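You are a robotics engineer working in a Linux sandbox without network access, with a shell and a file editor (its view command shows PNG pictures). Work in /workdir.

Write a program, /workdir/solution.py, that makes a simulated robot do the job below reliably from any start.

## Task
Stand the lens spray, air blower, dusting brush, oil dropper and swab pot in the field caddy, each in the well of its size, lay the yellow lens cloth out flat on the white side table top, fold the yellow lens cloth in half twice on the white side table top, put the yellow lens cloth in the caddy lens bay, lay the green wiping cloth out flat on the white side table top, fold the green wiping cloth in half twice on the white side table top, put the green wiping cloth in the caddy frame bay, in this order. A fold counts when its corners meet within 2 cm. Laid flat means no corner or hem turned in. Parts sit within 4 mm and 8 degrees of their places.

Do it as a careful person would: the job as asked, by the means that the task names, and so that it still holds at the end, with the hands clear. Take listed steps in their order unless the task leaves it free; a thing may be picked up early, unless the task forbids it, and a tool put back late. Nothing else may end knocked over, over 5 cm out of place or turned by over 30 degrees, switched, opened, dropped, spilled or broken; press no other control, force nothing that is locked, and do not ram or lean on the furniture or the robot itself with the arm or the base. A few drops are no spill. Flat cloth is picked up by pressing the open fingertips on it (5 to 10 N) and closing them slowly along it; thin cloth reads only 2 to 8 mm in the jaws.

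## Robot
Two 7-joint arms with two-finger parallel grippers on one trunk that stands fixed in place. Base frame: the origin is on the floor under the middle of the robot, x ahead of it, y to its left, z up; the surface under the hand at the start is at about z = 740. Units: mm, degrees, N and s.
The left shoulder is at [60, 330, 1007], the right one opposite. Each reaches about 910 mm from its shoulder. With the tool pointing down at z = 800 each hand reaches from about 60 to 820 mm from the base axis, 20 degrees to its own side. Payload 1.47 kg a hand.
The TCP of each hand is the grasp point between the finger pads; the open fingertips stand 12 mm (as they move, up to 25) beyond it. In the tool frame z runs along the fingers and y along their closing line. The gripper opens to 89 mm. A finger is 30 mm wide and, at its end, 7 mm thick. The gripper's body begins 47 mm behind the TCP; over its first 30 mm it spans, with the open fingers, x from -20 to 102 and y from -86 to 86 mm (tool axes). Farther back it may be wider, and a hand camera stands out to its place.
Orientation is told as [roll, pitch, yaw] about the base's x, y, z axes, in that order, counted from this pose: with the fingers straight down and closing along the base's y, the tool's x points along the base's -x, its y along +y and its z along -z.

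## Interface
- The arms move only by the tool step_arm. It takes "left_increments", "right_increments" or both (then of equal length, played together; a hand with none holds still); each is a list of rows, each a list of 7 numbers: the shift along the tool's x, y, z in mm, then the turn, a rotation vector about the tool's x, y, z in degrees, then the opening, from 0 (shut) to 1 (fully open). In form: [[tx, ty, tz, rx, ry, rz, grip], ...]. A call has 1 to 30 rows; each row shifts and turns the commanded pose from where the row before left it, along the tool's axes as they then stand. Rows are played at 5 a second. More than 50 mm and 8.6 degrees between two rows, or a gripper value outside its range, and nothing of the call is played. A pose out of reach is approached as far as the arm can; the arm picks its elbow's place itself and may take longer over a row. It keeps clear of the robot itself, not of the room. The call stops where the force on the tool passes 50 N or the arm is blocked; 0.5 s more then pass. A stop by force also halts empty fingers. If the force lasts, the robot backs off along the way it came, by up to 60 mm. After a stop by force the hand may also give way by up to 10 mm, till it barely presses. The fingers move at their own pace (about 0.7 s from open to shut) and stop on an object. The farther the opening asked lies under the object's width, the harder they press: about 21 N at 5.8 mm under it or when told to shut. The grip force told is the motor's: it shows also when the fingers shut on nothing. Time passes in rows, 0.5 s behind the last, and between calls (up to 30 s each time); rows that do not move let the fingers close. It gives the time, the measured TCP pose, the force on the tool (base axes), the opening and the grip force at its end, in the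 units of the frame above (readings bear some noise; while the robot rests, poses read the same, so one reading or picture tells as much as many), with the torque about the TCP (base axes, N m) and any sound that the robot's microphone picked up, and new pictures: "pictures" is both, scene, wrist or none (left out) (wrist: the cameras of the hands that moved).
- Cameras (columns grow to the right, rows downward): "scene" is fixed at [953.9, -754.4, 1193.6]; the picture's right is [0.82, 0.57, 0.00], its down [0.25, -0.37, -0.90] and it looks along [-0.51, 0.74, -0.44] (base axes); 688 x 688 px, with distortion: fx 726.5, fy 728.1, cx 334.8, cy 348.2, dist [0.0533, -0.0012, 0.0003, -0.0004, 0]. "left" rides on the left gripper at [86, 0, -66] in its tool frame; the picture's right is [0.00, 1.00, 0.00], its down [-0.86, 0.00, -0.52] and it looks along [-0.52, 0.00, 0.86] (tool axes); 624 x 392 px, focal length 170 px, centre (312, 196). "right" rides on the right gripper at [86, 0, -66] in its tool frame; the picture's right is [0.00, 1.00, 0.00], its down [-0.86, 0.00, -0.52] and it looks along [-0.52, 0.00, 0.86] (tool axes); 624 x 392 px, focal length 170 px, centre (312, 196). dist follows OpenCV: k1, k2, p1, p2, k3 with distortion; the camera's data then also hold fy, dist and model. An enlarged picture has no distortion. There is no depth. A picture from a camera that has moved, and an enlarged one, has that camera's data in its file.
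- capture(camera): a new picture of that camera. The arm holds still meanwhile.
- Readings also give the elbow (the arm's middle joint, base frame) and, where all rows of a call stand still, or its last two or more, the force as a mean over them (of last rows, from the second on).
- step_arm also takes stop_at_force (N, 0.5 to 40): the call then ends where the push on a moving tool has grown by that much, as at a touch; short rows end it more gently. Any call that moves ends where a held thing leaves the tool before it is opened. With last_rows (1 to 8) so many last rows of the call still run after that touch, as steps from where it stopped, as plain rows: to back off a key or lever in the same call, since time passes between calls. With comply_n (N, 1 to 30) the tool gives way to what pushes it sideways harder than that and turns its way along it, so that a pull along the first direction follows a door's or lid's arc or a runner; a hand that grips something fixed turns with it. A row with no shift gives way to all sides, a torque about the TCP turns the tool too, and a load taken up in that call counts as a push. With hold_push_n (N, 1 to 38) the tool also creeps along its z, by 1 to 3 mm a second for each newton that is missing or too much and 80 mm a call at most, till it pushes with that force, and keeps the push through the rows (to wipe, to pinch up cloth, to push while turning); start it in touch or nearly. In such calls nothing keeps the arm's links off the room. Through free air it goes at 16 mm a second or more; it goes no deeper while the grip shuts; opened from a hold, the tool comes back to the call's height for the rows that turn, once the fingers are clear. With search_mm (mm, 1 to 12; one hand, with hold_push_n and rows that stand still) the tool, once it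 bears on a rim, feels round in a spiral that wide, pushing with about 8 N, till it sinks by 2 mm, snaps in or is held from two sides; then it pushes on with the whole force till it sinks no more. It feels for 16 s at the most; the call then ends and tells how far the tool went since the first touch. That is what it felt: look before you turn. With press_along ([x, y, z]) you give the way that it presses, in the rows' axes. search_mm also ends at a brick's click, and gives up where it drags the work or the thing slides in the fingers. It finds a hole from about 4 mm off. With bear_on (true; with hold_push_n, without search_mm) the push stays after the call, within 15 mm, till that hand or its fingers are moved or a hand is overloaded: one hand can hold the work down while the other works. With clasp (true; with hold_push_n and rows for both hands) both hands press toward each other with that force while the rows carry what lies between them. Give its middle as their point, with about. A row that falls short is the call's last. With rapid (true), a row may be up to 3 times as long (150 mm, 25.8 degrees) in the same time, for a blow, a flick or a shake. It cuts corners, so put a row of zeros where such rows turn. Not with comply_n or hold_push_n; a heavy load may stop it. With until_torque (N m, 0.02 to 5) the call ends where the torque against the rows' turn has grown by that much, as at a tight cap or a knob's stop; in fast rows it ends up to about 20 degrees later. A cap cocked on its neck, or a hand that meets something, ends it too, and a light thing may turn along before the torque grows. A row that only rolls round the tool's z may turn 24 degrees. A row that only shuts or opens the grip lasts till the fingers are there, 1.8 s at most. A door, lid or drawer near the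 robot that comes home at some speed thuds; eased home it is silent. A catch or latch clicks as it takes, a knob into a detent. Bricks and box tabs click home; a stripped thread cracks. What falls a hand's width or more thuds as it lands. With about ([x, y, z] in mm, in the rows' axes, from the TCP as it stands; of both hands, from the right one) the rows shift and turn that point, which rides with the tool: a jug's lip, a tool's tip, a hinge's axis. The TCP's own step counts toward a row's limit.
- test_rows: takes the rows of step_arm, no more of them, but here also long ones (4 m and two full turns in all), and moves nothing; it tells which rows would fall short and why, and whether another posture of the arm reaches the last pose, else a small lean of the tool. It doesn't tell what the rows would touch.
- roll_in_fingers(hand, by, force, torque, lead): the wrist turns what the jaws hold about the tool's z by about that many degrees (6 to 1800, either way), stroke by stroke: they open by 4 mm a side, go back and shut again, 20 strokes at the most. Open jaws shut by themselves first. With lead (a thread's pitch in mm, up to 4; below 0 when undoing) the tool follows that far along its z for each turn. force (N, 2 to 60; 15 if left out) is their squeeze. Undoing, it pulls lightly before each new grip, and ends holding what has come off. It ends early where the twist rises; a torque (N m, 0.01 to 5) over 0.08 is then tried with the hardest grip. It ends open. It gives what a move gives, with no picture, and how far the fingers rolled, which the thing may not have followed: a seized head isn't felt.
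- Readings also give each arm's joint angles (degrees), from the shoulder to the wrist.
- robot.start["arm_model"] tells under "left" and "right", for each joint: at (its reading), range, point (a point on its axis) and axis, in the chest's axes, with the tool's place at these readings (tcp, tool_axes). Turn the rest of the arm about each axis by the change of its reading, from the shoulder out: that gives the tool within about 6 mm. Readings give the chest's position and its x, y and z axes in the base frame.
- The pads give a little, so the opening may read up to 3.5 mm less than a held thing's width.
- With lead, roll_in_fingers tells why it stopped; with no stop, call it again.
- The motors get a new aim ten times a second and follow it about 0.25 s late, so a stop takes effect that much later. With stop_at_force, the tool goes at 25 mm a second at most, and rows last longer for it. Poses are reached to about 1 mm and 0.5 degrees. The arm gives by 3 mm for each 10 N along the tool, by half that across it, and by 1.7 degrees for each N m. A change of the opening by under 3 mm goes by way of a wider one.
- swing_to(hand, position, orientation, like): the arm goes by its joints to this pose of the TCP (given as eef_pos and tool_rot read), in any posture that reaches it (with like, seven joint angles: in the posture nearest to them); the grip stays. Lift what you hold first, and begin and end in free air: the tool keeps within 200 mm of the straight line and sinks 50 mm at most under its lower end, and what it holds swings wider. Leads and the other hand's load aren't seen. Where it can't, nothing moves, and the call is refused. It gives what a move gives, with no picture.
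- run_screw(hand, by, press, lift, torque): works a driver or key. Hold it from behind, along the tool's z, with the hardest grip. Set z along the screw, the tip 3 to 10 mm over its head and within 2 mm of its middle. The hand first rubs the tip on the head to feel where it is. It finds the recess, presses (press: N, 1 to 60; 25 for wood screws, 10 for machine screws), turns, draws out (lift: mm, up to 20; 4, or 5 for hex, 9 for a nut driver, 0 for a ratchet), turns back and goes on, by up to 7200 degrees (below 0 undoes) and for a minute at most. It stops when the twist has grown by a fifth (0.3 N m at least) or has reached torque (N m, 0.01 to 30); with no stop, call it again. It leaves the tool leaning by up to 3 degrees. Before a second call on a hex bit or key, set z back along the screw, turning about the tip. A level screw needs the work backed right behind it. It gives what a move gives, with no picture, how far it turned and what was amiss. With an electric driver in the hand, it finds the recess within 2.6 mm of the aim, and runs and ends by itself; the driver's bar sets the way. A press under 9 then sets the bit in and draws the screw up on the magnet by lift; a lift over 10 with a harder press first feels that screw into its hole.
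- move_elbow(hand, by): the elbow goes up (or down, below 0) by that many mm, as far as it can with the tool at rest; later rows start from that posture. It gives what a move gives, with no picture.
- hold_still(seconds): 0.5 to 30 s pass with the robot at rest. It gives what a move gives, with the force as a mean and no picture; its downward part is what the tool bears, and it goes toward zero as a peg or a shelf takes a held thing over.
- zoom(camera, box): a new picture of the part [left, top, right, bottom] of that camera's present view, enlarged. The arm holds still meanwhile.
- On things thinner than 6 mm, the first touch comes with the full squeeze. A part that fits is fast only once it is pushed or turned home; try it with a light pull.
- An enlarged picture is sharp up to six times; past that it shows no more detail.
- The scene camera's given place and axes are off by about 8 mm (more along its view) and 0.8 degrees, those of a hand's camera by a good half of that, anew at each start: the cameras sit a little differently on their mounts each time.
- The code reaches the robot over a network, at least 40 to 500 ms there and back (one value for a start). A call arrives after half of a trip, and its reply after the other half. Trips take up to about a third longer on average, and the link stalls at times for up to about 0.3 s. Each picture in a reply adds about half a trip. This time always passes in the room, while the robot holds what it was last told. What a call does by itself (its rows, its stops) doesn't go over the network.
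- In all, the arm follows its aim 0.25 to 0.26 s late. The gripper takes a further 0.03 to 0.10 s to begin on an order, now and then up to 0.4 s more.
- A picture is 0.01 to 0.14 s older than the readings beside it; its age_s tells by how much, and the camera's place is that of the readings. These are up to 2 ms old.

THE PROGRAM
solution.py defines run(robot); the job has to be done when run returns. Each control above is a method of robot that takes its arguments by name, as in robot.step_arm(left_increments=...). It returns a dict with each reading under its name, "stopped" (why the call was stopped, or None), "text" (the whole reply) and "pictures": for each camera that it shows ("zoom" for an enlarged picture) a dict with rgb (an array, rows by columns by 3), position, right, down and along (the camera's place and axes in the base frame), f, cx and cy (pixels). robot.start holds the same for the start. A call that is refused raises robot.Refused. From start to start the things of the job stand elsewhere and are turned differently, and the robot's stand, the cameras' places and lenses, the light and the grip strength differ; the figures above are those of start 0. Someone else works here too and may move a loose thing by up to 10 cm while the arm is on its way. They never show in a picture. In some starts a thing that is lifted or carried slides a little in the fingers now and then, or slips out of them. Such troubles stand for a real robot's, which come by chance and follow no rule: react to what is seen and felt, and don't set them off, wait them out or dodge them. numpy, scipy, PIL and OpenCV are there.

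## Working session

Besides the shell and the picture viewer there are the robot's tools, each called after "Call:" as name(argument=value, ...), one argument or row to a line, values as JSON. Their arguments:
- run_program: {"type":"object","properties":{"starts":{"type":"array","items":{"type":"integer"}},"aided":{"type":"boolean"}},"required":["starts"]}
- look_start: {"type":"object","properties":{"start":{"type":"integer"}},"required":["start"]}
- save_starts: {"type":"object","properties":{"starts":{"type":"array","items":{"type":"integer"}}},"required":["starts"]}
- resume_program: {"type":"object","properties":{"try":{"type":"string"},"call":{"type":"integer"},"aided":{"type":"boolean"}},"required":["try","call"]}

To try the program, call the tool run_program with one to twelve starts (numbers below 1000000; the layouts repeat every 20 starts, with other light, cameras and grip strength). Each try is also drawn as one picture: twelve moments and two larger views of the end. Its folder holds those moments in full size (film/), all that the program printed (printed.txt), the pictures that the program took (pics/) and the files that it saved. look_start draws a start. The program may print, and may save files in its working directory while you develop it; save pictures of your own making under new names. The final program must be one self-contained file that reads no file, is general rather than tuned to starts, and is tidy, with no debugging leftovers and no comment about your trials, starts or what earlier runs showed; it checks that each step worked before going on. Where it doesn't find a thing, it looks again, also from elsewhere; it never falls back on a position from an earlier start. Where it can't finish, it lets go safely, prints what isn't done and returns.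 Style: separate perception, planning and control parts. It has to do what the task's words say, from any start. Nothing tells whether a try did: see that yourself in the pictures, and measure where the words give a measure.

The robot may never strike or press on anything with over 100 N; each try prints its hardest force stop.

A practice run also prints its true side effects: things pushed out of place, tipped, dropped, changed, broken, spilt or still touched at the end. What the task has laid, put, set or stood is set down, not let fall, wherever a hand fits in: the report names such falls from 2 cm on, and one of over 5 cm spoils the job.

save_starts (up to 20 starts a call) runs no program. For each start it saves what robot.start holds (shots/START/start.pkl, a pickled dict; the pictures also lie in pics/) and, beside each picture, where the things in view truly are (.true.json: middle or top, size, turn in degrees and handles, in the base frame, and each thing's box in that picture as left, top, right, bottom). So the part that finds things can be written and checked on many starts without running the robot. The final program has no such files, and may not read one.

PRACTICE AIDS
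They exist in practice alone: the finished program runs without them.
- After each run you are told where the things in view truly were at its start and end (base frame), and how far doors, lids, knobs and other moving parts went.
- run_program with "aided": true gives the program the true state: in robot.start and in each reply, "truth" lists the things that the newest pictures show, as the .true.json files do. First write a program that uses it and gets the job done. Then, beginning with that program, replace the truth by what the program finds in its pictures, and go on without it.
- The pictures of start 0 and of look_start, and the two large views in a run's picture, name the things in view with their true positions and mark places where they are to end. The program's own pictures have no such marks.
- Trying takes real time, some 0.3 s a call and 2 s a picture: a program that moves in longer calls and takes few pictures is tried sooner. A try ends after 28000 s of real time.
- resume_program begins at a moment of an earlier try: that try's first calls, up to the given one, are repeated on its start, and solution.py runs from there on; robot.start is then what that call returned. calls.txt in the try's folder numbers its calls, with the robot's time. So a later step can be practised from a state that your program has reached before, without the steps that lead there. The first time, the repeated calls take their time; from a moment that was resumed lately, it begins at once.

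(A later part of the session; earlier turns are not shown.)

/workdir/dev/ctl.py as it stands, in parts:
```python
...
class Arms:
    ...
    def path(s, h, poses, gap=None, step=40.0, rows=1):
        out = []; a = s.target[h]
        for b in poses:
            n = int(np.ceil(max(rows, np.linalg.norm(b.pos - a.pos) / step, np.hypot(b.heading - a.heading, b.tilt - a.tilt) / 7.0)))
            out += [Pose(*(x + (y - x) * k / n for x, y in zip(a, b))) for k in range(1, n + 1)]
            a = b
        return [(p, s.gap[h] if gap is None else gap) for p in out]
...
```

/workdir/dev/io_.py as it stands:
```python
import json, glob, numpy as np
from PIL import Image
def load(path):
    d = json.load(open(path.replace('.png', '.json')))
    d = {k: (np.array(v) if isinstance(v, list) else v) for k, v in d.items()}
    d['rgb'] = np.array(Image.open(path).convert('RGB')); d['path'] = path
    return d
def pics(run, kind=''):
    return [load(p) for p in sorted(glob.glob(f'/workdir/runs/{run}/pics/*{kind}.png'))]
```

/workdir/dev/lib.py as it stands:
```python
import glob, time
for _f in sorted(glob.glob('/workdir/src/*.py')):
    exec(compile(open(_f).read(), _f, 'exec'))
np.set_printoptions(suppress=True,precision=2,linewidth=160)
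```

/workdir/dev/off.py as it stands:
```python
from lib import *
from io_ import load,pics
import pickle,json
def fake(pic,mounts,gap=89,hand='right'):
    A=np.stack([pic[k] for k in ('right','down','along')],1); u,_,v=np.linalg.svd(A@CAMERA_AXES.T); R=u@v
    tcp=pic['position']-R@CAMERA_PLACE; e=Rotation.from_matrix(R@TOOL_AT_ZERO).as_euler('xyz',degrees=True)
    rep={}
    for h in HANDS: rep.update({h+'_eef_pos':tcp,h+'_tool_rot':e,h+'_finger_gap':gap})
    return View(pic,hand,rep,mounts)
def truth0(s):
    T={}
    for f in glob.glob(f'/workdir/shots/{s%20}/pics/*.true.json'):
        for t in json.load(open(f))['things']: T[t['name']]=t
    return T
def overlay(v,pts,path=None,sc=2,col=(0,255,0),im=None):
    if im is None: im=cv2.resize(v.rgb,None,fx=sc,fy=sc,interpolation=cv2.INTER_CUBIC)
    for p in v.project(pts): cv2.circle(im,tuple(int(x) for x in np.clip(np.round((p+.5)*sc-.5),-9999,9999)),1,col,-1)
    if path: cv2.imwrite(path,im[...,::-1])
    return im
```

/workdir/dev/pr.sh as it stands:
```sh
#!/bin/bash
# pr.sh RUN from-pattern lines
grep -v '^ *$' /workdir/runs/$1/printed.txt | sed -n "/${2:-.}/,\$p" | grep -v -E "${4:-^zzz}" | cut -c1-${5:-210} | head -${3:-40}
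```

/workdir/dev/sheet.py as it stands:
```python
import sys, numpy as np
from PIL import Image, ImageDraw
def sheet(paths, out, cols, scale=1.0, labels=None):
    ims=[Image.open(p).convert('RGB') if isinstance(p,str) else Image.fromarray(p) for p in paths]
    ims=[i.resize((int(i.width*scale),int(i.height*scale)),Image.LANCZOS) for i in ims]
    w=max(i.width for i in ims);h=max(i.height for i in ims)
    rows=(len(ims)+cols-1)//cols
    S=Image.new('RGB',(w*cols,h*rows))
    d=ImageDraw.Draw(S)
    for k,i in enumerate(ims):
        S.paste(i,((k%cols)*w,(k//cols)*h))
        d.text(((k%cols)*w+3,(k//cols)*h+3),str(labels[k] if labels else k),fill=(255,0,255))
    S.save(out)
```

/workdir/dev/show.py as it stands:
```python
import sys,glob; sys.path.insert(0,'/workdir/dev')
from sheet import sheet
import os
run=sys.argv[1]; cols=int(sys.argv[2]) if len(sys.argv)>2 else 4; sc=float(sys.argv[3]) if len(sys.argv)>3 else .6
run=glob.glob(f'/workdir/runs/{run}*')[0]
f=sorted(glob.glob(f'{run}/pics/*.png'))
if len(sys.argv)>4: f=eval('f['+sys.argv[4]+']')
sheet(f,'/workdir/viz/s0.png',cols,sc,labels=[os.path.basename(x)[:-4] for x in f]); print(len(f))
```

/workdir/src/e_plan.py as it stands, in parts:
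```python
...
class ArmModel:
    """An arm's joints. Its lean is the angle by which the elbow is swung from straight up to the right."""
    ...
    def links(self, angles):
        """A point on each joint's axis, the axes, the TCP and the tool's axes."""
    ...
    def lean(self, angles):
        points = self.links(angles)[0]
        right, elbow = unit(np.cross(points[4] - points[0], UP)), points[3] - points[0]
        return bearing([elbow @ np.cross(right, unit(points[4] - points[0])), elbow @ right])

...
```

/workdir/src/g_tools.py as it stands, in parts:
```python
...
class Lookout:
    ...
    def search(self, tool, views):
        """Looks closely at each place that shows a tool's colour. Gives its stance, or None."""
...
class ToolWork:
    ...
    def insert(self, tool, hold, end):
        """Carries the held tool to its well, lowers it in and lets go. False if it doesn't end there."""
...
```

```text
truly, at the end (base frame, mm): dusting brush middle [617.0, -68.0, 789.0], turned -174.0 degrees; lens spray middle [617.0, -127.0, 793.0], turned 8.0 degrees; oil dropper middle [615.0, -187.0, 776.0], turned 24.0 degrees; air blower middle [681.0, -85.0, 803.0], turned -25.0 degrees; swab pot middle [681.0, -171.0, 784.0], turned -40.0 degrees; yellow lens cloth middle [526.0, 31.0, 750.0], its own corners [[524.0, 9.0, 746.0], [590.0, 101.0, 753.0], [446.0, 23.0, 741.0], [427.0, 85.0, 741.0]], 31% lying open; white side table top top [510.0, 148.0, 740.0], turned -90.0 degrees; caddy lens bay top [344.0, -127.0, 744.0], turned -90.0 degrees; green wiping cloth middle [417.0, 132.0, 745.0], its own corners [[537.0, 15.0, 750.0], [533.0, 256.0, 741.0], [298.0, 234.0, 741.0], [301.0, 15.0, 741.0]], 86% lying open; caddy frame bay top [509.0, -127.0, 744.0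], turned -90.0 degrees; stub aerial middle [445.0, -299.0, 795.0], turned -90.0 degrees; stub aerial middle [445.0, -343.0, 795.0], turned -90.0 degrees; round cell middle [385.0, -365.0, 781.0], turned -90.0 degrees; round cell middle [333.0, -365.0, 781.0], turned -90.0 degrees; stub aerial middle [445.0, -387.0, 795.0], turned -90.0 degrees; green key cap middle [283.0, -315.0, 775.0], turned -90.0 degrees
truly, parts that move: bench scale tare button slides from 0 (shut) to 2 (open) mm: -0 at the start, -0 to -0 on the way, -0 at the end; servo tester switch turns from -22 (shut) to 22 (open) degrees: -22 at the start, -22 to -22 on the way, -22 at the end
0]) (2.40 [388.1,48.5,767.5]))
[268 t495 r841]   span 145.40 148.80 0.08 [-1.0,0.0]
[269 t499 r854]   release ((2.10 [310.4,201.3,769.3]) (1.90 [311.2,49.7,771.4]))
[273 t505 r862] SEEN green 57615 [249.3,261.0] [18.8,26.7,16.0,8.4] open 0.86 top 767.0 [[537,15,750],[533,256,741],[298,234,741],[301,15,741]]
[273 t505 r862] TROUBLE the green wiping cloth could not be laid flat
[273 t505 r862] END

start 118: the program ran to its end; ended at 556 s after 237 calls; force stops 0; side effects: none; picture: runs/022_start118/film.png
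truly, at the start (base frame, mm): dusting brush middle [655.0, 70.0, 785.0], turned 117.0 degrees; lens spray middle [527.0, 29.0, 790.0], turned -35.0 degrees; oil dropper middle [368.0, 113.0, 772.0], turned -62.0 degrees; air blower middle [424.0, 153.0, 799.0], turned 156.0 degrees; swab pot middle [423.0, 33.0, 780.0], turned 97.0 degrees; yellow lens cloth middle [467.0, 313.0, 755.0], its own corners [[390.0, 346.0, 741.0], [441.0, 320.0, 741.0], [547.0, 216.0, 741.0], [405.0, 313.0, 760.0]], 27% lying open; white side table top top [610.0, 98.0, 740.0], turned -90.0 degrees; caddy lens bay top [444.0, -177.0, 744.0], turned -90.0 degrees; green wiping cloth middle [615.0, 322.0, 757.0], its own corners [[648.0, 371.0, 741.0], [671.0, 303.0, 742.0], [655.0, 305.0, 780.0], [521.0, 347.0, 741.0]], 26% lying open; caddy frame bay top [609.0, -177.0, 744.0], turned -90.0 degrees; field caddy middle [588.0, -177.0, 757.0], turned -90.0 degrees; stub aerial middle [545.0, -349.0, 795.0], turned -90.0 degrees; green key cap middle [383.0, -365.0, 775.0], turned -90.0 degrees; stub aerial middle [545.0, -393.0, 795.0], turned -90.0 degrees; round cell middle [433.0, -415.0, 781.0], turned -90.0 degrees; round cell middle [485.0, -415.0, 781.0], turned -90.0 degrees
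truly, at the end (base frame, mm): dusting brush middle [716.0, -117.0, 789.0], turned 83.0 degrees; lens spray middle [716.0, -178.0, 793.0], turned -55.0 degrees; oil dropper middle [716.0, -237.0, 776.0], turned -95.0 degrees; air blower middle [781.0, -133.0, 803.0], turned 118.0 degrees; swab pot middle [780.0, -221.0, 784.0], turned 45.0 degrees; yellow lens cloth middle [591.0, 76.0, 742.0], its own corners [[539.0, 242.0, 741.0], [498.0, 48.0, 741.0], [618.0, -59.0, 748.0], [634.0, 156.0, 741.0]], 79% lying open; white side table top top [610.0, 98.0, 740.0], turned -90.0 degrees; caddy lens bay top [444.0, -177.0, 744.0], turned -90.0 degrees; green wiping cloth middle [540.0, 73.0, 748.0], its own corners [[654.0, 195.0, 744.0], [424.0, 168.0, 741.0], [433.0, -28.0, 741.0], [655.0, -50.0, 749.0]], 78% lying open; caddy frame bay top [609.0, -177.0, 744.0], turned -90.0 degrees; green key cap middle [383.0, -365.0, 775.0], turned -90.0 degrees; red key cap middle [383.0, -415.0, 775.0], turned -90.0 degrees; round cell middle [433.0, -415.0, 781.0], turned -90.0 degrees; round cell middle [485.0, -415.0, 781.0], turned -90.0 degrees; menu knob middle [383.0, -467.0, 778.0], turned -90.0 degrees; stub aerial middle [545.0, -349.0, 795.0], turned -90.0 degrees
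truly, parts that move: bench scale tare button slides from 0 (shut) to 2 (open) mm: -0 at the start, -0 to -0 on the way, -0 at the end; servo tester switch turns from -22 (shut) to 22 (open) degrees: -22 at the start, -22 to -22 on the way, -22 at the end
46.6,0.2,766.1]))
[232 t548 r935]   release ((2.10 [439.7,143.4,766.3]) (0.00 [446.6,0.2,766.1]))
[234 t552 r943]   not pinched ([0.2,-10.1,41.3] [-0.8,10.1,40.2])
[236 t556 r945] SEEN green 50225 [247.2,248.7] [33.5,36.1,5.1,6.8] open 0.78 top 774.0 [[654,195,744],[424,168,741],[433,-28,741],[655,-50,749]]
[236 t556 r945] TROUBLE the green wiping cloth could not be laid flat
[236 t556 r945] END
```

```bash
cd /workdir; dev/pr.sh 022_start100 "SEEN yellow" 75 "lean|untwist" 170
```

```text
[80 t153 r193] SEEN yellow 16404 [111.5,216.7] [32.1,58.0,9.0,14.8] open 0.27 top 782.0 [[390,346,741],[441,320,741],[547,216,741],[405,313,760]]
[80 t153 r193]   pair [472.0,411.9] [544.0,214.9] 3.75
[84 t164 r212]   pinched ((1.20 [480.3,369.6,767.1]) (0.60 [510.8,246.2,768.4]))
[87 t172 r232]   span 127.11 194.01 -13.88 [1.0,0.0]
  [88] STOP: stopped in row 7 (right hand): the held thing left the tool; the commanded pose is now the measured one
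[89 t176 r239]   release ((0.00 [644.9,168.6,774.4]) (0.10 [646.1,-19.4,777.3]))
[96 t186 r248] SEEN yellow 20212 [110.2,261.9] [32.8,18.8,12.3,38.0] open 0.33 top 774.0 [[373,226,753],[368,85,741],[384,12,749],[399,243,755]]
[96 t186 r248]   pair [374.8,226.7] [407.8,6.7] 4.53
[101 t196 r265]   pinched ((1.50 [399.1,190.6,767.7]) (2.10 [394.5,49.4,767.7]))
[103 t202 r281]   span 141.27 164.70 1.87 [-1.0,0.0]
[104 t205 r289]   release ((1.50 [352.0,159.4,770.0]) (2.10 [354.0,-9.3,768.6]))
[108 t211 r296] SEEN yellow 59798 [248.1,249.1] [3.4,8.8,4.3,7.5] open 0.93 top 752.0 [[598,200,742],[586,-42,744],[342,-41,741],[351,205,741]]
[112 t220 r307]   pinched ((2.00 [475.4,190.0,765.7]) (2.00 [468.8,-29.8,765.9]))
[115 t227 r327]   release ((2.00 [553.1,184.0,767.4]) (2.20 [555.1,-35.9,769.1]))
[119 t240 r348] SEEN yellow 31135 [126.9,255.2] [8.9,3.6,3.9,1.2] open 0.49 top 753.0 [[434,194,741],[448,-48,741],[439,-55,742],[431,194,741]]
[119 t240 r348] STEP halve True True
[125 t254 r365]   pinched ((2.40 [545.0,77.8,766.1]))
[127 t262 r394]   release ((2.40 [588.9,72.3,771.8]))
[132 t274 r405] SEEN yellow 17057 [135.1,136.5] [15.6,3.3,12.0,12.0] open 0.28 top 761.0 [[434,74,743],[438,79,741],[440,64,741],[443,52,744]]
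[132 t274 r405] STEP quarter True True
[137 t286 r419]   pinched ((1.80 [580.1,88.8,768.9]))
[137 t286 r419]   bay room 7.13
[139 t296 r456]   release ((1.80 [401.7,-224.0,778.3]))
[143 t302 r466] SEEN yellow 18213 [143.3,147.0] [16.5,19.1,3.7,24.4] open 0.27 top 783.0 [[524,-148,776],[525,-153,773],[511,-128,745],[502,-121,749]]
[143 t302 r466] STEP put_in_bay True False
[143 t302 r466] TROUBLE the yellow lens cloth did not keep its folds
[147 t307 r470] SEEN green 16455 [139.7,158.5] [13.6,27.1,40.3,35.2] open 0.26 top 789.0 [[648,371,741],[671,303,742],[655,305,780],[521,347,741]]
[147 t307 r470]   single left [524.7,345.7]
[151 t316 r487]   pinched ((2.80 [565.7,327.9,766.9]))
[153 t324 r520]   release ((2.80 [620.7,-26.9,770.7]))
[157 t330 r528] SEEN green 30766 [209.5,222.2] [21.6,86.2,10.4,46.1] open 0.48 top 773.0 [[514,112,742],[457,151,741],[433,40,744],[610,-8,751]]
[157 t330 r528]   pair [434.5,41.0] [646.5,-35.0] 2.85
[161 t340 r543]   pinched ((2.40 [472.6,38.1,768.5]) (3.10 [611.6,-25.5,767.7]))
[163 t346 r557]   span 152.86 167.80 -65.41 [-1.0,0.0]
[164 t350 r566]   release ((2.40 [355.0,158.9,770.4]) (2.30 [353.0,-11.0,771.1]))
[169 t356 r573] SEEN green 58892 [251.2,253.7] [39.4,3.2,15.0,16.4] open 0.92 top 755.0 [[551,-85,741],[577,155,741],[344,195,741],[365,5,742]]
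[169 t356 r573]   pair [347.2,191.7] [580.2,166.7] 2.92
[174 t367 r584]   pinched ((2.30 [384.2,179.8,766.1]) (0.00 [548.0,162.7,766.2]))
[174 t367 r584]   release ((2.30 [384.2,179.8,766.1]) (0.00 [548.0,162.7,766.2]))
[176 t370 r589]   not pinched ([10.6,-1.3,42.7] [-10.3,1.3,38.6])
[178 t374 r592] SEEN green 58398 [252.4,253.6] [39.6,1.3,20.4,16.6] open 0.91 top 759.0 [[559,-80,742],[570,159,741],[359,206,741],[366,6,742]]
[178 t374 r592]   pair [569.0,169.3] [558.0,-78.7] 4.11
[183 t385 r603]   pinched ((2.30 [563.0,134.6,766.5]) (2.70 [552.4,-40.6,766.2]))
[185 t390 r614]   span 175.52 177.70 3.46 [1.0,0.0]
[186 t394 r622]   release ((2.30 [648.4,165.8,771.7]) (2.70 [648.8,-16.5,769.7]))
[190 t400 r629] SEEN green 61668 [253.8,254.3] [2.6,10.2,18.1,5.0] open 0.95 top 764.0 [[664,-45,742],[658,182,741],[418,206,741],[421,-44,764]]
[190 t400 r629]   pair [422.2,202.5] [417.2,-49.5] 6.22
[194 t408 r638]   pinched ((2.40 [431.0,167.2,766.2]) (2.50 [428.1,-11.6,766.2]))
[196 t413 r648]   span 178.82 177.60 0.93 [-1.0,0.0]
[197 t416 r657]   release ((2.40 [353.2,163.0,771.1]) (2.50 [352.7,-14.8,770.4]))
[201 t422 r663] SEEN green 61371 [251.7,254.2] [14.0,4.5,14.2,6.5] open 0.95 top 753.0 [[584,-63,743],[582,175,741],[342,195,741],[340,-45,741]]
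[201 t422 r663]   pair [583.2,-61.6] [343.2,-44.6] 4.99
[205 t432 r676]   pinched ((2.80 [549.5,-53.0,766.2]) (7.20 [379.6,-34.8,766.7]))
  [206] STOP: stopped in row 4 (right hand): the held thing left the tool; the commanded pose is now the measured one
[208 t442 r718]   span 170.87 262.30 96.11 [1.0,0.0]
[210 t447 r741]   release ((2.80 [646.5,216.6,768.4]) (0.00 [649.3,-46.9,768.3]))
[217 t456 r752] SEEN green 24590 [111.0,336.0] [56.6,60.5,9.8,21.9] open 0.4 top 764.0 [[653,247,741],[427,238,746],[320,209,741],[510,215,741]]
[217 t456 r752]   pair [650.8,244.2] [324.8,208.2] 2.76
  [221] STOP: stopped in row 5 (left hand): the arm was blocked (forearm on something outside); the commanded pose is now the measured one
  [223] > right hand out of reach, approached as far as the arm can: row 3 (row 3: the arm would meet the other arm; short by 21.0 mm and 3.0 degrees)
[223 t469 r761]   not pinched ([-26.0,-3.5,89.6] [-0.2,-79.0,100.3])
  [224] STOP: stopped (left hand): the arm was blocked (forearm on something outside); the commanded pose is now the measured one
  [224] > left hand out of reach, approached as far as the arm can: row 1
  [224] > stopped (left hand): the arm was blocked (forearm on something outside); the commanded pose is now the measured one
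[226 t476 r765] SEEN green 24723 [113.8,335.6] [56.6,64.5,8.9,22.6] open 0.4 top 764.0 [[653,247,741],[427,238,746],[320,209,741],[510,215,741]]
[226 t476 r765] TROUBLE the green wiping cloth could not be laid flat
[226 t476 r765] END
```

```bash
cd /workdir; for r in runs/022*; do echo $r; grep -E "leant|STOP|Trace|Error" $r/printed.txt | cut -c1-150 | head -5; done; ls runs/022_start100/pics | tail -22 | tr '\n' ' '
```

```text
runs/022_start100
  [88] STOP: stopped in row 7 (right hand): the held thing left the tool; the commanded pose is now the measured one
  [206] STOP: stopped in row 4 (right hand): the held thing left the tool; the commanded pose is now the measured one
  [221] STOP: stopped in row 5 (left hand): the arm was blocked (forearm on something outside); the commanded pose is now the measured one
  [221] > the left forearm leant on something, up to 45 N
  [222] > the left forearm leant on something, up to 14 N
runs/022_start101
runs/022_start102
  [140] STOP: stopped in row 14 (left hand): the arm was blocked (arm near the other arm); the commanded pose is now the measured one
runs/022_start104
  [84] > the left wrist leant on something, up to 13 N
  [85] STOP: stopped in row 3 (left hand): the arm was blocked (hand on the other arm); the commanded pose is now the measured one
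  [85] > the left wrist leant on something, up to 11 N
  [115] STOP: stopped in row 7 (left hand): the arm was blocked (hand on the other arm); the commanded pose is now the measured one
  [115] > the left wrist leant on something, up to 61 N
runs/022_start105
  [227] STOP: stopped in row 2 (left hand): the arm was blocked (forearm on something outside); the commanded pose is now the measured one
  [227] > the left forearm leant on something, up to 52 N
  [234] STOP: stopped in row 2 (left hand): the arm was blocked; the commanded pose is now the measured one
  [234] > the left forearm leant on something, up to 34 N
runs/022_start106
  [86] STOP: stopped in row 8 (left hand): the arm was blocked (hand on the other arm); the commanded pose is now the measured one
  [86] > the left wrist leant on something, up to 50 N
  [88] STOP: stopped in row 1 (left hand): the arm was blocked (arm near the other arm); the commanded pose is now the measured one
  [99] > the right wrist leant on something, up to 27 N
  [100] > the right wrist leant on something, up to 14 N
runs/022_start108
  [96] > the left wrist leant on something, up to 10 N
  [97] > the left wrist leant on something, up to 5 N
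  [107] > the left wrist leant on something, up to 17 N
  [108] > the left wrist leant on something, up to 14 N
  [121] STOP: stopped in row 8 (left hand): the held thing left the tool; the commanded pose is now the measured one
runs/022_start110
  [93] STOP: stopped (left hand): the arm was blocked (forearm on something outside); the commanded pose is now the measured one
  [93] > the left forearm leant on something, up to 62 N
  [99] STOP: stopped in row 2 (left hand): the arm was blocked (hand on the other arm); the commanded pose is now the measured one
  [99] > the left forearm leant on something, up to 34 N
  [102] > the left forearm leant on something, up to 6 N
runs/022_start112
  [101] STOP: stopped in row 4 (right hand): the arm was blocked (hand on the other arm); the commanded pose is now the measured one
  [132] STOP: stopped in row 12 (left hand): the arm was blocked; the commanded pose is now the measured one
  [132] > the left forearm leant on something, up to 42 N
  [134] > the left forearm leant on something, up to 21 N
  [135] > the left forearm leant on something, up to 10 N
runs/022_start114
  [94] STOP: stopped in row 5 (left hand): the arm was blocked (forearm on something outside); the commanded pose is now the measured one
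  [94] > the left forearm leant on something, up to 21 N
  [101] STOP: stopped in row 6 (right hand): the arm was blocked (hand on the other arm); the commanded pose is now the measured one
  [101] > the right wrist leant on something, up to 50 N
  [102] > the left wrist leant on something, up to 11 N
runs/022_start115
  [90] STOP: stopped in row 8 (right hand): the held thing left the tool; the commanded pose is now the measured one
  [98] STOP: stopped in row 2 (left hand): the arm was blocked (forearm on something outside); the commanded pose is now the measured one
  [98] > the left forearm leant on something, up to 53 N
  [101] STOP: stopped in row 2 (left hand): the arm was blocked; the commanded pose is now the measured one
  [101] > the left forearm leant on something, up to 48 N
runs/022_start118
  [108] > the right wrist leant on something, up to 18 N
  [109] STOP: stopped in row 6 (right hand): the arm was blocked (hand on the other arm); the commanded pose is now the measured one
  [109] > the left wrist leant on something, up to 20 N
  [110] > the right wrist leant on something, up to 7 N
  [111] STOP: stopped in row 19 (right hand): the held thing left the tool; the commanded pose is now the measured one
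162_zoom.json 162_zoom.png 175_zoom.json 175_zoom.png 179_zoom.json 179_zoom.png 190_zoom.json 190_zoom.png 204_zoom.json 204_zoom.png 213_zoom.json 213_zoom.png 227_zoom.json 227_zoom.png 239_zoom.json 239_zoom.png 254_zoom.json 254_zoom.png 256_zoom.json 256_zoom.png 266_zoom.json 266_zoom.png 
```

```bash
cd /workdir; python3 dev/show.py 022_start100 5 .45 '-15:'
```

```text
15
```

View /workdir/viz/s0.png

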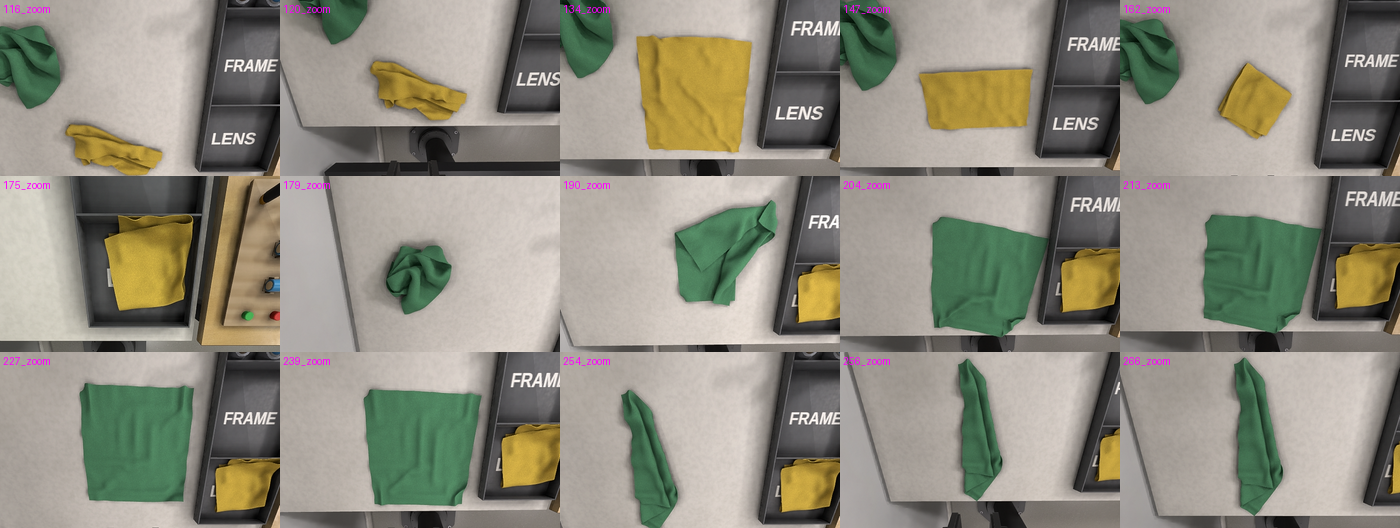

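```bash
cd /workdir; python3 -c "
import sys; sys.path.insert(0,'dev')
from sheet import sheet
d='runs/022_start100/pics/'
sheet([d+n+'_zoom.png' for n in ('134','227','239','175')],'viz/s0.png',2,1.15)"
```

```text
(no output)
```

View /workdir/viz/s0.png

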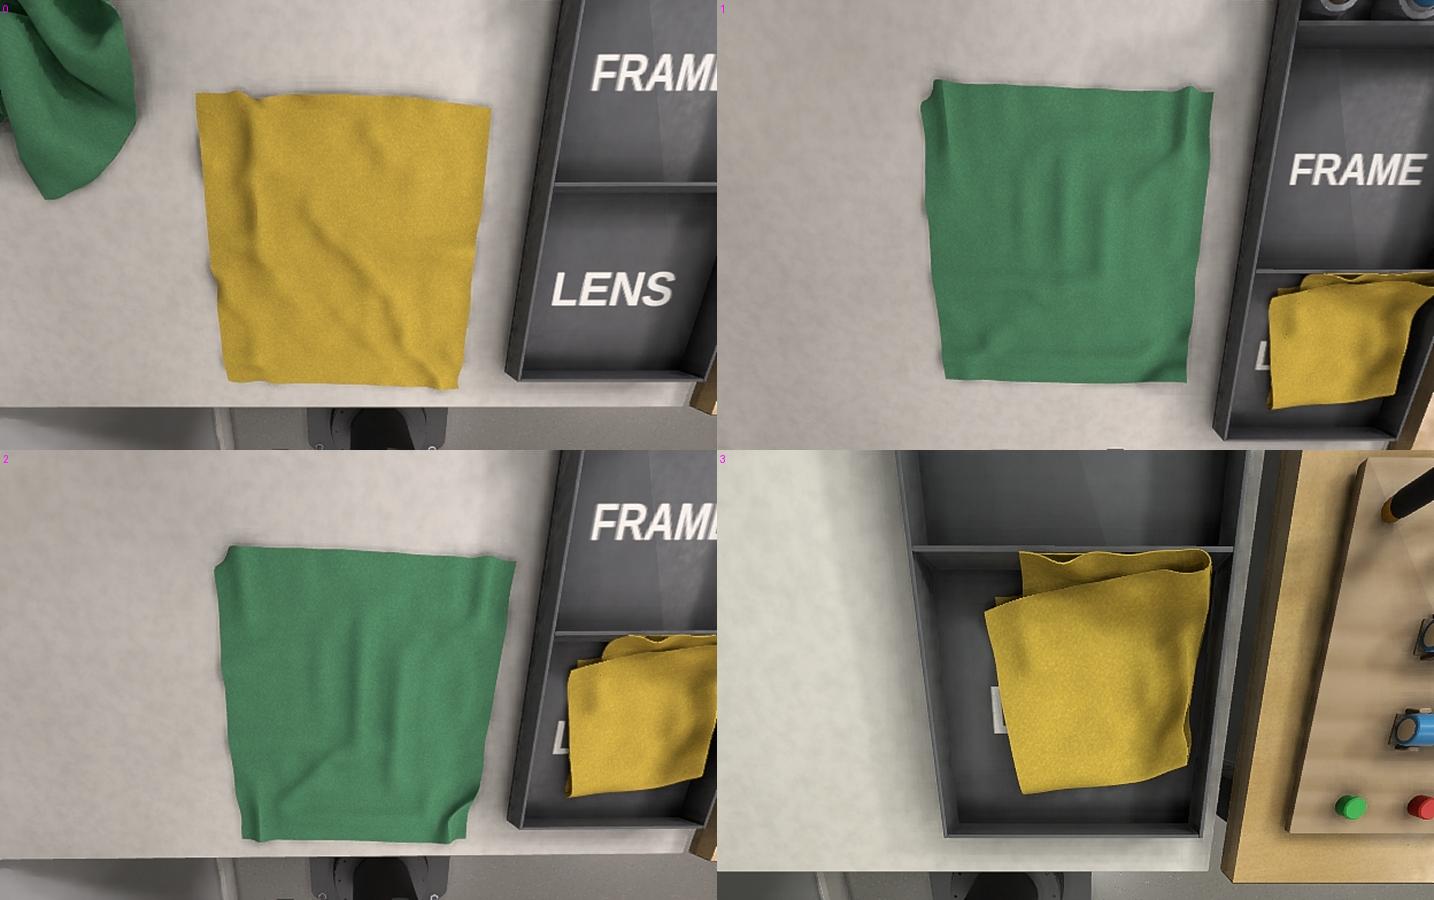

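```bash
cd /workdir; cat > dev/seq.py <<'E'
import sys,glob,re
for d in sorted(glob.glob(f'/workdir/runs/{sys.argv[1]}*')):
    out=''; 
    for l in open(d+'/printed.txt'):
        if 'SEEN' in l:
            m=re.search(r'SEEN (\w).*open ([\d.]+)',l); out+=' %s%d'%(m[1],float(m[2])*100) if m else ' ?'
        elif '  pair' in l: out+=' P'
        elif '  single' in l: out+=' S'
        elif 'not pinched' in l: out+='x'
        elif 'left the tool' in l: out+='!'
        elif 'leant' in l and not out.endswith('#'): out+='#'
        elif ' span ' in l: m=l.split('span')[1].split(); out+='(%.0f,%.0f)'%(float(m[1]),float(m[2]))
        elif 'STEP' in l: m=l.split('STEP')[1].split(); out+=' %s%s'%(m[0][0].upper(),'+' if m[2]=='True' else '-')
        elif 'TROUBLE' in l: out+=' |\n     '
    print(d[-3:],out.rstrip())
E
python3 dev/seq.py 022
cat > /tmp/t8.py <<'E'
import sys,glob,pickle; sys.path.insert(0,'/workdir/dev')
from off import *
for d in sorted(glob.glob('/workdir/runs/022*')):
    L=pickle.load(open(d+'/log.pkl','rb'))['log']; st=pickle.load(open('/workdir/shots/0/start.pkl','rb')); M={h:ArmModel(st,h) for h in HANDS}; last=-9
    ty=[t for t in L[0]['rep']['truth'] if 'table' in t['name']][0]['top'][1]
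    for e in L:
        r=e['rep']
        if 'leant' in r['text'] and e['n']>last+3:
            last=e['n']; what=[l for l in r['text'].split('\n') if 'leant' in l][0].split()
            P={h:M[h].links(r[h+'_joint angles'])[0] for h in HANDS}
            print(d[-3:],e['n'],what[1],what[2],what[-2],'wall',ty+381,'L',np.round(r['left_eef_pos']),np.round(r['left_tool_rot']),'el',np.round(P['left'][3]),'wr',np.round(P['left'][5]),'R',np.round(r['right_eef_pos']),np.round(r['right_tool_rot']),'wr',np.round(P['right'][5]))
E
python3 /tmp/t8.py | sed 's/\. */ /g; s/\[ */[/g; s/ *\]/]/g'
```

```text
100  y27 P(194,-14)! y33 P(165,2) y93 y49 H+ y28 Q+ y27 P- |
      g26 S g48 P(168,-65) g92 Px g91 P(178,3) g95 P(178,1) g95 P!(262,96) g40 P#x# g40 |
101  y27 P(166,-15) y71 P(178,15) y93 P(178,2) y96 y50 H+ y28 Q+ y27 P+ g26 S g54 P(202,-26) g73 P(181,-67) g93 P(179,-85) g91 P(188,85) g91 P(188,-4) g93 P(152,-81) g91 |
102  y27 P(196,-39) y42 P(178,2) y47 P(179,25) y95 P(178,0) y94 P(179,-0) y93 Px y93 P(171,1) y93 |
      g26 S g53 P(193,-8) g77 P(178,-11) g95 P(190,11) g91 P(166,-2) g95 P(184,8) g93 Px g92 |
104  y27 P#(139,-40) y46 P(265,4) y44 P#x y46 Px y44 P#x y46 Px y46 P(179,-31)# y87 |
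      g27 S g69 P(179,93) g95 P(179,2) g96 g49 H+ g28 Q+ g26 P+
105  y27 Px y26 P(263,-14) y22 S y35 P(152,-12) y49 Px y49 P(181,-63) y68 Px y67 |
      g26 S g57 P(249,-35) g70 P(177,-56) g94 P(178,3) g96 P(178,-90) g95 P#x g95 P#x g95 |
106  y27 P#x y27 P#(146,-17) y45 P(177,-24) y89 P(180,-6) y92 P(167,-1) y91 P!(265,-2) y39 P(237,-65) y43 |
      g26 S g45 P(179,5) g92 P(182,5) g91 P(178,-4) g96 P(179,-1) g95 P(178,-1) g97 P(178,1) g96 |
108  y27 Px y26 P#x y25 P#x y26 P!(144,-43) y33 P#x y30 P#(149,74) y30 P#(175,59) y56 |
      g26 S g55 P(229,-23) g75 P(179,-67) g91 Px g92 P(179,0) g93 P(181,-1) g90 P(179,89) g95 |
110  y27 Px y27 P#x# y26 S y31 Px y33 Px y32 Px y31 Px y31 |
      g26 S g51 P(173,-22) g70 Px g68 Px g66 P#(189,43) g91 P(179,-9) g92 Px g87 |
112  y27 Px y25 Px y26 P(138,-42) y72 P(217,89) y76 P#x# y75 P#(145,76) y70 P(176,-2) y75 |
      g26 S g56 P(152,-14) g77 P(185,-79) g83 P(190,28) g77 P(175,-26) g85 P(164,10) g91 P!(267,-83) g49 |
114  y27 Px y28 P#x y28 P#(176,-18) y41 Px y41 Px y42 Px y39 Px y37 |
      g26 S g34 P(234,-44) g60 P(217,-40) g59 P(178,-64) g91 P(192,9) g90 P(179,-14) g92 Px g89 |
115  y27 P!(263,-37)# y32 S# y23 S#x# y23 S#x# y23 S#x# y23 S#x# y23 S# y27 |
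     # g26 S g59 P(210,-9) g75 P(172,-72) g83 P(177,-1) g85 P(138,9) g86 P(178,-7) g84 P(149,0) g86 |
118  y27 Px y27 Px y26 P#!(165,-18) y47 P(161,-3) y53 P(165,71) y65 Px y64 P(164,2) y79 |
      g26 S g61 P(179,12) g94 P(178,-1) g83 P(178,1) g76 P(179,-0) g81 Px g80 Px g78 |
100 221 left forearm 45 wall 479 0 L [562 221 940] [-0 3 121] el [167 370 1282] wr [485 259 1183] R [357 64 929] [0 5 121] wr [316 11 1179]
100 225 left forearm 17 wall 479 0 L [407 202 1030] [-1 11 180] el [-63 226 1257] wr [287 199 1258] R [362 -298 998] [-0 15 -180] wr [224 -307 1216]
104 84 left wrist 13 wall 579 0 L [377 428 768] [0 0 -143] el [140 228 1275] wr [328 369 1015] R [448 342 770] [-0 20 -144] wr [368 218 982]
104 115 left wrist 61 wall 579 0 L [594 327 767] [-1 0 136] el [240 168 1180] wr [527 282 1013] R [489 207 767] [0 0 135] wr [454 142 1015]
104 137 right wrist 25 wall 579 0 L [580 313 766] [-0 0 154] el [229 152 1176] wr [517 270 1013] R [520 174 767] [0 0 152] wr [477 112 1013]
104 162 left forearm 26 wall 579 0 L [351 175 1030] [0 10 180] el [5 475 1262] wr [260 233 1265] R [360 -299 1001] [0 15 180] wr [229 -328 1221]
105 227 left forearm 52 wall 479 0 L [519 201 844] [-1 -0 95] el [180 358 1278] wr [450 237 1091] R [321 184 840] [0 0 96] wr [312 109 1087]
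105 234 left forearm 34 wall 479 0 L [520 203 854] [-0 -0 95] el [176 359 1280] wr [452 238 1101] R [321 181 850] [0 0 95] wr [312 107 1097]
106 86 left wrist 50 wall 529 0 L [426 433 768] [0 1 -158] el [188 149 1206] wr [387 365 1014] R [464 294 769] [-0 11 -160] wr [400 206 1003]
106 99 right wrist 27 wall 529 0 L [436 424 767] [-0 0 -161] el [183 192 1240] wr [390 362 1013] R [473 299 770] [0 20 -162] wr [382 199 990]
108 96 left wrist 10 wall 479 0 L [382 370 767] [-1 0 -164] el [115 135 1225] wr [336 308 1013] R [411 251 767] [0 0 -164] wr [385 179 1014]
108 107 left wrist 17 wall 479 0 L [380 370 767] [-0 0 -162] el [113 131 1222] wr [334 308 1014] R [417 260 766] [0 0 -163] wr [389 190 1013]
108 134 right wrist 22 wall 479 0 L [471 2 767] [-0 0 106] el [120 118 1207] wr [395 16 1014] R [319 -39 766] [-0 -0 106] wr [281 -106 1012]
108 150 left wrist 45 wall 479 0 L [474 12 768] [-1 -0 107] el [115 112 1202] wr [396 20 1014] R [322 -32 766] [0 -0 107] wr [287 -99 1013]
108 167 right wrist 6 wall 479 0 L [455 52 768] [-0 0 125] el [108 134 1226] wr [378 58 1015] R [329 -24 766] [0 -0 125] wr [292 -91 1014]
110 93 left forearm 62 wall 529 0 L [384 416 901] [-0 -0 -167] el [-13 405 1286] wr [310 418 1149] R [420 292 899] [0 10 -167] wr [344 215 1134]
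110 99 left forearm 34 wall 529 0 L [384 412 886] [2 0 -165] el [-9 395 1289] wr [303 420 1131] R [431 299 877] [0 10 -167] wr [353 224 1112]
110 103 left forearm 11 wall 529 0 L [372 404 948] [0 2 -168] el [35 135 1230] wr [311 349 1193] R [420 213 944] [-0 11 -168] wr [339 137 1177]
110 195 left wrist 18 wall 529 0 L [529 236 767] [-1 0 139] el [174 148 1213] wr [457 204 1013] R [422 120 767] [0 -0 139] wr [393 50 1014]
112 132 left forearm 42 wall 479 0 L [585 179 909] [-0 0 107] el [216 363 1259] wr [518 218 1155] R [406 120 903] [0 1 108] wr [376 54 1151]
112 136 left forearm 18 wall 479 0 L [586 184 766] [-0 0 104] el [272 371 1212] wr [525 231 1013] R [419 149 766] [-0 -0 104] wr [395 77 1012]
112 142 left forearm 18 wall 479 0 L [557 166 926] [0 2 120] el [192 374 1271] wr [488 215 1170] R [407 61 915] [1 3 120] wr [368 7 1165]
114 94 left forearm 21 wall 529 0 L [483 412 820] [-1 -0 -164] el [135 399 1287] wr [409 413 1068] R [527 281 822] [0 21 -165] wr [422 186 1038]
114 101 right wrist 50 wall 529 0 L [486 418 769] [0 1 -162] el [211 166 1205] wr [437 356 1015] R [528 291 771] [-0 20 -165] wr [426 196 988]
115 98 left forearm 53 wall 529 0 L [307 280 828] [-1 -0 180] el [-29 405 1281] wr [239 310 1075] R [308 -8 830] [-0 -0 180] wr [262 -69 1077]
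115 103 left forearm 6 wall 529 0 L [305 281 829] [-1 -1 180] el [-27 418 1278] wr [241 312 1077] R [307 -9 832] [-0 -0 180] wr [261 -69 1079]
115 107 left forearm 42 wall 529 0 L [302 285 842] [-2 -1 179] el [-46 409 1274] wr [237 310 1091] R [305 -10 849] [-0 -0 180] wr [258 -69 1097]
115 111 left forearm 43 wall 529 0 L [303 289 853] [-2 -1 179] el [-56 409 1270] wr [237 311 1102] R [360 -300 1000] [0 15 -180] wr [224 -313 1219]
115 122 left forearm 34 wall 529 0 L [372 261 971] [0 1 -138] el [-23 411 1281] wr [300 290 1218] R [360 -299 1000] [0 15 -180] wr [224 -313 1220]
115 126 left forearm 59 wall 529 0 L [374 268 976] [-0 1 -138] el [-24 412 1281] wr [301 294 1222] R [360 -299 1000] [0 15 -180] wr [224 -313 1220]
115 130 left forearm 33 wall 529 0 L [373 267 977] [-0 2 -141] el [-27 412 1280] wr [298 291 1223] R [360 -299 1000] [0 15 -180] wr [224 -312 1220]
115 134 left forearm 33 wall 529 0 L [378 281 954] [-1 2 -142] el [-17 420 1280] wr [304 304 1200] R [360 -300 1000] [0 15 -180] wr [224 -312 1220]
115 138 left forearm 15 wall 529 0 L [378 285 950] [-0 2 -145] el [-22 419 1279] wr [301 309 1195] R [360 -299 1000] [0 15 -180] wr [224 -312 1220]
115 143 left forearm 26 wall 529 0 L [379 305 931] [-0 2 -144] el [-20 419 1280] wr [303 327 1177] R [360 -299 1000] [0 15 -180] wr [224 -312 1220]
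115 148 left forearm 14 wall 529 0 L [381 320 928] [-0 2 -143] el [-23 419 1279] wr [303 340 1174] R [360 -299 1000] [0 15 -180] wr [224 -312 1220]
115 153 left forearm 19 wall 529 0 L [378 326 930] [-0 2 -144] el [-29 408 1280] wr [299 341 1176] R [360 -299 1000] [0 15 -180] wr [224 -312 1220]
115 157 left forearm 11 wall 529 0 L [356 309 772] [0 0 -137] el [77 367 1302] wr [282 331 1019] R [360 -299 1000] [0 15 -180] wr [224 -312 1220]
115 165 left forearm 58 wall 529 0 L [382 286 902] [-0 0 -137] el [5 411 1288] wr [312 313 1149] R [360 -299 1000] [0 15 -180] wr [224 -312 1220]
115 169 left forearm 22 wall 529 0 L [382 286 928] [-0 1 -137] el [-7 420 1283] wr [310 314 1174] R [360 -299 1000] [0 15 -180] wr [224 -312 1220]
115 173 left forearm 23 wall 529 0 L [381 286 938] [-0 2 -141] el [-15 410 1284] wr [306 309 1184] R [360 -299 1000] [0 15 -180] wr [224 -312 1220]
115 178 left forearm 20 wall 529 0 L [383 295 935] [-1 2 -140] el [-14 409 1284] wr [308 313 1182] R [360 -299 1000] [0 15 -180] wr [224 -312 1220]
115 182 left forearm 17 wall 529 0 L [386 299 941] [-0 3 -143] el [-17 420 1281] wr [307 320 1186] R [360 -299 1000] [0 15 -180] wr [224 -312 1220]
118 108 right wrist 18 wall 479 0 L [487 368 767] [0 0 -161] el [189 182 1231] wr [430 317 1014] R [525 252 768] [-0 10 -162] wr [452 169 1002]
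```

```bash
cd /workdir; cat > dev/jl.py <<'E'
import sys,glob,pickle; sys.path.insert(0,'/workdir/dev')
from off import *
d=glob.glob(f'/workdir/runs/{sys.argv[1]}*')[0]; a,b=int(sys.argv[2]),int(sys.argv[3])
L=pickle.load(open(d+'/log.pkl','rb'))['log']; st=pickle.load(open('/workdir/shots/0/start.pkl','rb')); M={h:ArmModel(st,h) for h in HANDS}
I=lambda v:' '.join('%d'%x for x in np.round(v))
for e in L:
    r=e['rep']
    if a<=e['n']<=b and 'left_eef_pos' in r:
        print(e['n'],e['name'][:4],'L',I(r['left_eef_pos']),'| q',I(r['left_joint angles']),'| el',I(r['left_elbow']),'lean %d'%M['left'].lean(r['left_joint angles']),'R',I(r['right_eef_pos']),'lean %d'%M['right'].lean(r['right_joint angles']),e['args'].get('by',''))
E
python3 dev/jl.py 022_start115 88 104; python3 dev/jl.py 022_start104 156 164; dev/pr.sh 022_start115 "^.9[0-9] " 22 zzz 170
```

```text
88 step L 509 253 1007 | q -71 -17 73 114 17 72 8 | el 84 246 1291 lean 19 R 531 147 1003 lean 15 
89 move L 509 254 1007 | q -83 -35 76 112 34 80 -5 | el 92 168 1258 lean 40 R 531 147 1002 lean 15 -36.80845069013026
90 step L 605 182 1036 | q -114 -38 104 81 37 89 -8 | el 184 176 1230 lean 43 R 605 67 1040 lean 13 
91 step L 606 180 1040 | q -114 -38 104 80 37 89 -7 | el 185 177 1230 lean 43 R 605 68 1040 lean 13 
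92 step L 606 258 1040 | q -117 -36 101 85 35 87 -15 | el 188 193 1239 lean 41 R 605 -10 1040 lean 13 
93 step L 311 267 771 | q -123 20 127 170 -36 27 39 | el 58 409 1293 lean -15 R 308 7 771 lean 5 
94 step L 310 281 770 | q -126 21 126 170 -39 28 37 | el 52 418 1288 lean -16 R 309 -7 771 lean 5 
95 swin L 310 281 771 | q -156 15 164 172 -11 23 18 | el 39 357 1301 lean -4 R 309 -7 771 lean 5 
96 step L 310 279 820 | q -150 30 158 170 -17 39 24 | el -19 399 1284 lean -11 R 309 -8 821 lean 1 
97 swin L 310 279 820 | q -146 31 152 170 -22 40 27 | el -17 414 1281 lean -14 R 309 -8 821 lean 1 
98 step L 307 280 828 | q -150 32 158 170 -18 42 24 | el -29 406 1280 lean -12 R 308 -8 830 lean 0 
100 swin L 307 280 828 | q -146 33 153 169 -22 43 27 | el -22 418 1277 lean -15 R 308 -8 830 lean 0 
101 step L 306 282 829 | q -150 32 158 169 -18 43 24 | el -29 405 1282 lean -12 R 307 -9 832 lean 0 
103 swin L 305 281 829 | q -146 33 153 169 -22 44 28 | el -27 416 1277 lean -15 R 307 -9 832 lean 0 
104 step L 303 284 831 | q -149 33 157 169 -20 45 26 | el -32 411 1279 lean -13 R 306 -9 837 lean 0 
156 step L 310 265 771 | q -122 20 126 170 -37 27 39 | el 58 412 1294 lean -16 R 309 87 772 lean 3 
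157 step L 311 279 770 | q -125 21 125 170 -39 28 38 | el 50 419 1291 lean -16 R 310 73 772 lean 3 
158 swin L 310 279 770 | q -156 15 165 172 -10 23 18 | el 41 355 1302 lean -3 R 310 73 772 lean 3 
159 step L 310 278 820 | q -149 30 157 170 -18 39 24 | el -16 402 1287 lean -11 R 310 72 821 lean 2 
160 swin L 310 278 820 | q -145 30 152 170 -22 40 27 | el -12 413 1282 lean -14 R 310 73 821 lean 2 
161 step L 310 278 896 | q -138 46 150 162 -24 62 32 | el -56 470 1244 lean -26 R 311 73 896 lean 1 
162 step L 351 175 1030 | q -118 40 157 140 -22 72 49 | el 4 476 1259 lean -22 R 360 -299 1001 lean 20 
163 swin L 351 176 1030 | q -118 40 157 140 -22 72 49 | el 4 476 1259 lean -22 R 360 -299 1001 lean -1 
[92 t178 r234]   span 111.82 262.60 -37.00 [-1.0,0.0]
[93 t182 r246]   release ((1.40 [310.9,266.6,771.1]) (0.00 [308.3,7.1,771.0]))
[94 t183 r249]   lean left -16.96 47.08 -2.09
[96 t186 r253]   lean left -11.57 39.54 -3.80
  [98] STOP: stopped in row 2 (left hand): the arm was blocked (forearm on something outside); the commanded pose is now the measured one
  [98] > the left forearm leant on something, up to 53 N
[99 t189 r256]   lean left -12.53 44.74 -4.17
  [101] STOP: stopped in row 2 (left hand): the arm was blocked; the commanded pose is now the measured one
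  [101] > the left forearm leant on something, up to 48 N
[102 t192 r258]   lean left -12.12 44.88 -4.38
  [103] > the left forearm leant on something, up to 6 N
  [104] STOP: stopped in row 2 (left hand): the arm was blocked; the commanded pose is now the measured one
  [104] > the left forearm leant on something, up to 83 N
[105 t195 r262]   lean left -13.42 45.32 -4.00
  [106] STOP: stopped (left hand): the arm was blocked (forearm on something outside); the commanded pose is now the measured one
  [106] > the left forearm leant on something, up to 22 N
  [106] > stopped (left hand): the arm was blocked (forearm on something outside); the commanded pose is now the measured one
  [107] STOP: stopped in row 2 (left hand): the arm was blocked (forearm on something outside); the commanded pose is now the measured one
  [107] > the left forearm leant on something, up to 42 N
[108 t198 r265] SEEN yellow 13067 [125.4,153.2] [43.4,1.1,7.5,47.6] open 0.32 top 780.0 [[292,271,741],[327,272,740],[503,233,742],[451,240,755]]
[108 t198 r265]   single left [431.7,194.7]
[109 t202 r267]   lean left -12.98 39.16 -4.38
```

```bash
cd /workdir; cat > /tmp/t8.py <<'E'
import sys,glob,pickle,re; sys.path.insert(0,'/workdir/dev')
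from off import *
I=lambda v:' '.join('%d'%x for x in np.round(v))
ok=[]
for d in sorted(glob.glob('/workdir/runs/022*')):
    L={e['n']:e for e in pickle.load(open(d+'/log.pkl','rb'))['log']}
    for l in open(d+'/printed.txt'):
        if 'SEEN' in l: op=float(re.search(r'open ([\d.]+)',l)[1])
        if '  pinched' in l and l.count('[')==3:
            n=int(l[1:].split()[0]); r=L[n]['rep']; r0=L[n-1]['rep']
            g=[r[h+'_finger_gap'] for h in HANDS]
            if op>.6:
              if min(g)<.5: print(d[-3:],n,op,g,[(I(r0[h+'_eef_pos']),I(r0[h+'_force']),I(r[h+'_force']),I(r[h+'_tool_rot'])) for h in HANDS])
              else: ok.append(np.r_[g,r0['left_force'][2],r0['right_force'][2],r0['left_eef_pos'][2],r0['right_eef_pos'][2],r['left_eef_pos'][2],r['right_eef_pos'][2]])
print(len(ok),np.percentile(ok,[5,50,95],axis=0))
E
python3 /tmp/t8.py | tr -d "'"
```

```text
100 174 0.92 [2.3, 0.0] [(372 182 767, -2 0 6, -1 0 8, 0 0 -96), (559 162 767, 0 -1 5, 0 0 7, 0 0 -96)]
102 232 0.93 [0.0, 3.2] [(686 193 768, -1 0 7, 0 0 6, 0 0 102), (497 148 769, -1 -1 5, -2 0 7, 0 0 102)]
105 155 0.68 [0.8, 0.2] [(609 166 767, 0 0 5, 1 0 6, 0 0 103), (423 105 767, 0 0 4, -1 -1 6, 0 0 103)]
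108 219 0.91 [0.1, 2.5] [(410 206 768, -1 0 7, 0 0 7, 0 0 -98), (604 182 770, -1 -1 4, 1 -1 6, 1 20 -98)]
110 178 0.7 [1.2, 0.1] [(543 245 767, -2 0 8, 1 1 8, 0 0 140), (409 88 767, 0 0 5, -1 -1 7, 0 0 140)]
110 186 0.68 [2.4, 0.0] [(541 241 767, -1 0 8, 1 0 7, 0 0 140), (414 97 767, 1 -1 7, 0 -1 7, 0 0 140)]
110 221 0.92 [3.3, 0.0] [(435 223 767, -1 0 11, 0 0 7, 0 0 167), (386 28 767, 0 -1 6, -1 -1 7, 0 0 167)]
112 136 0.76 [2.1, 0.0] [(596 187 766, 0 1 5, 1 0 7, 0 0 104), (408 146 767, -1 1 4, -2 1 8, 0 0 104)]
114 233 0.92 [2.4, 0.0] [(444 224 767, 0 1 8, 0 2 8, 0 0 177), (437 26 767, -2 -1 6, 0 -2 7, 0 0 177)]
118 147 0.65 [1.8, 0.0] [(632 151 767, 0 0 6, 0 0 7, 0 0 -179), (637 -35 767, -1 -1 5, -1 0 5, 0 0 -180)]
118 224 0.81 [2.2, 0.0] [(443 165 766, -1 0 9, -1 1 8, 0 0 -178), (448 -25 767, -1 -1 4, 0 -1 7, 0 0 -179)]
118 232 0.8 [2.1, 0.0] [(438 155 767, -3 1 11, 0 2 7, 0 0 -177), (447 -11 767, -1 -1 6, 0 0 7, 0 0 -177)]
59 [[  1.7    1.7    3.86   3.98 766.19 766.29 765.9  765.8 ]
 [  2.3    2.4    6.4    5.9  766.7  766.9  766.4  766.5 ]
 [  6.82   6.75   8.43   7.55 767.8  768.61 768.42 768.52]]
```

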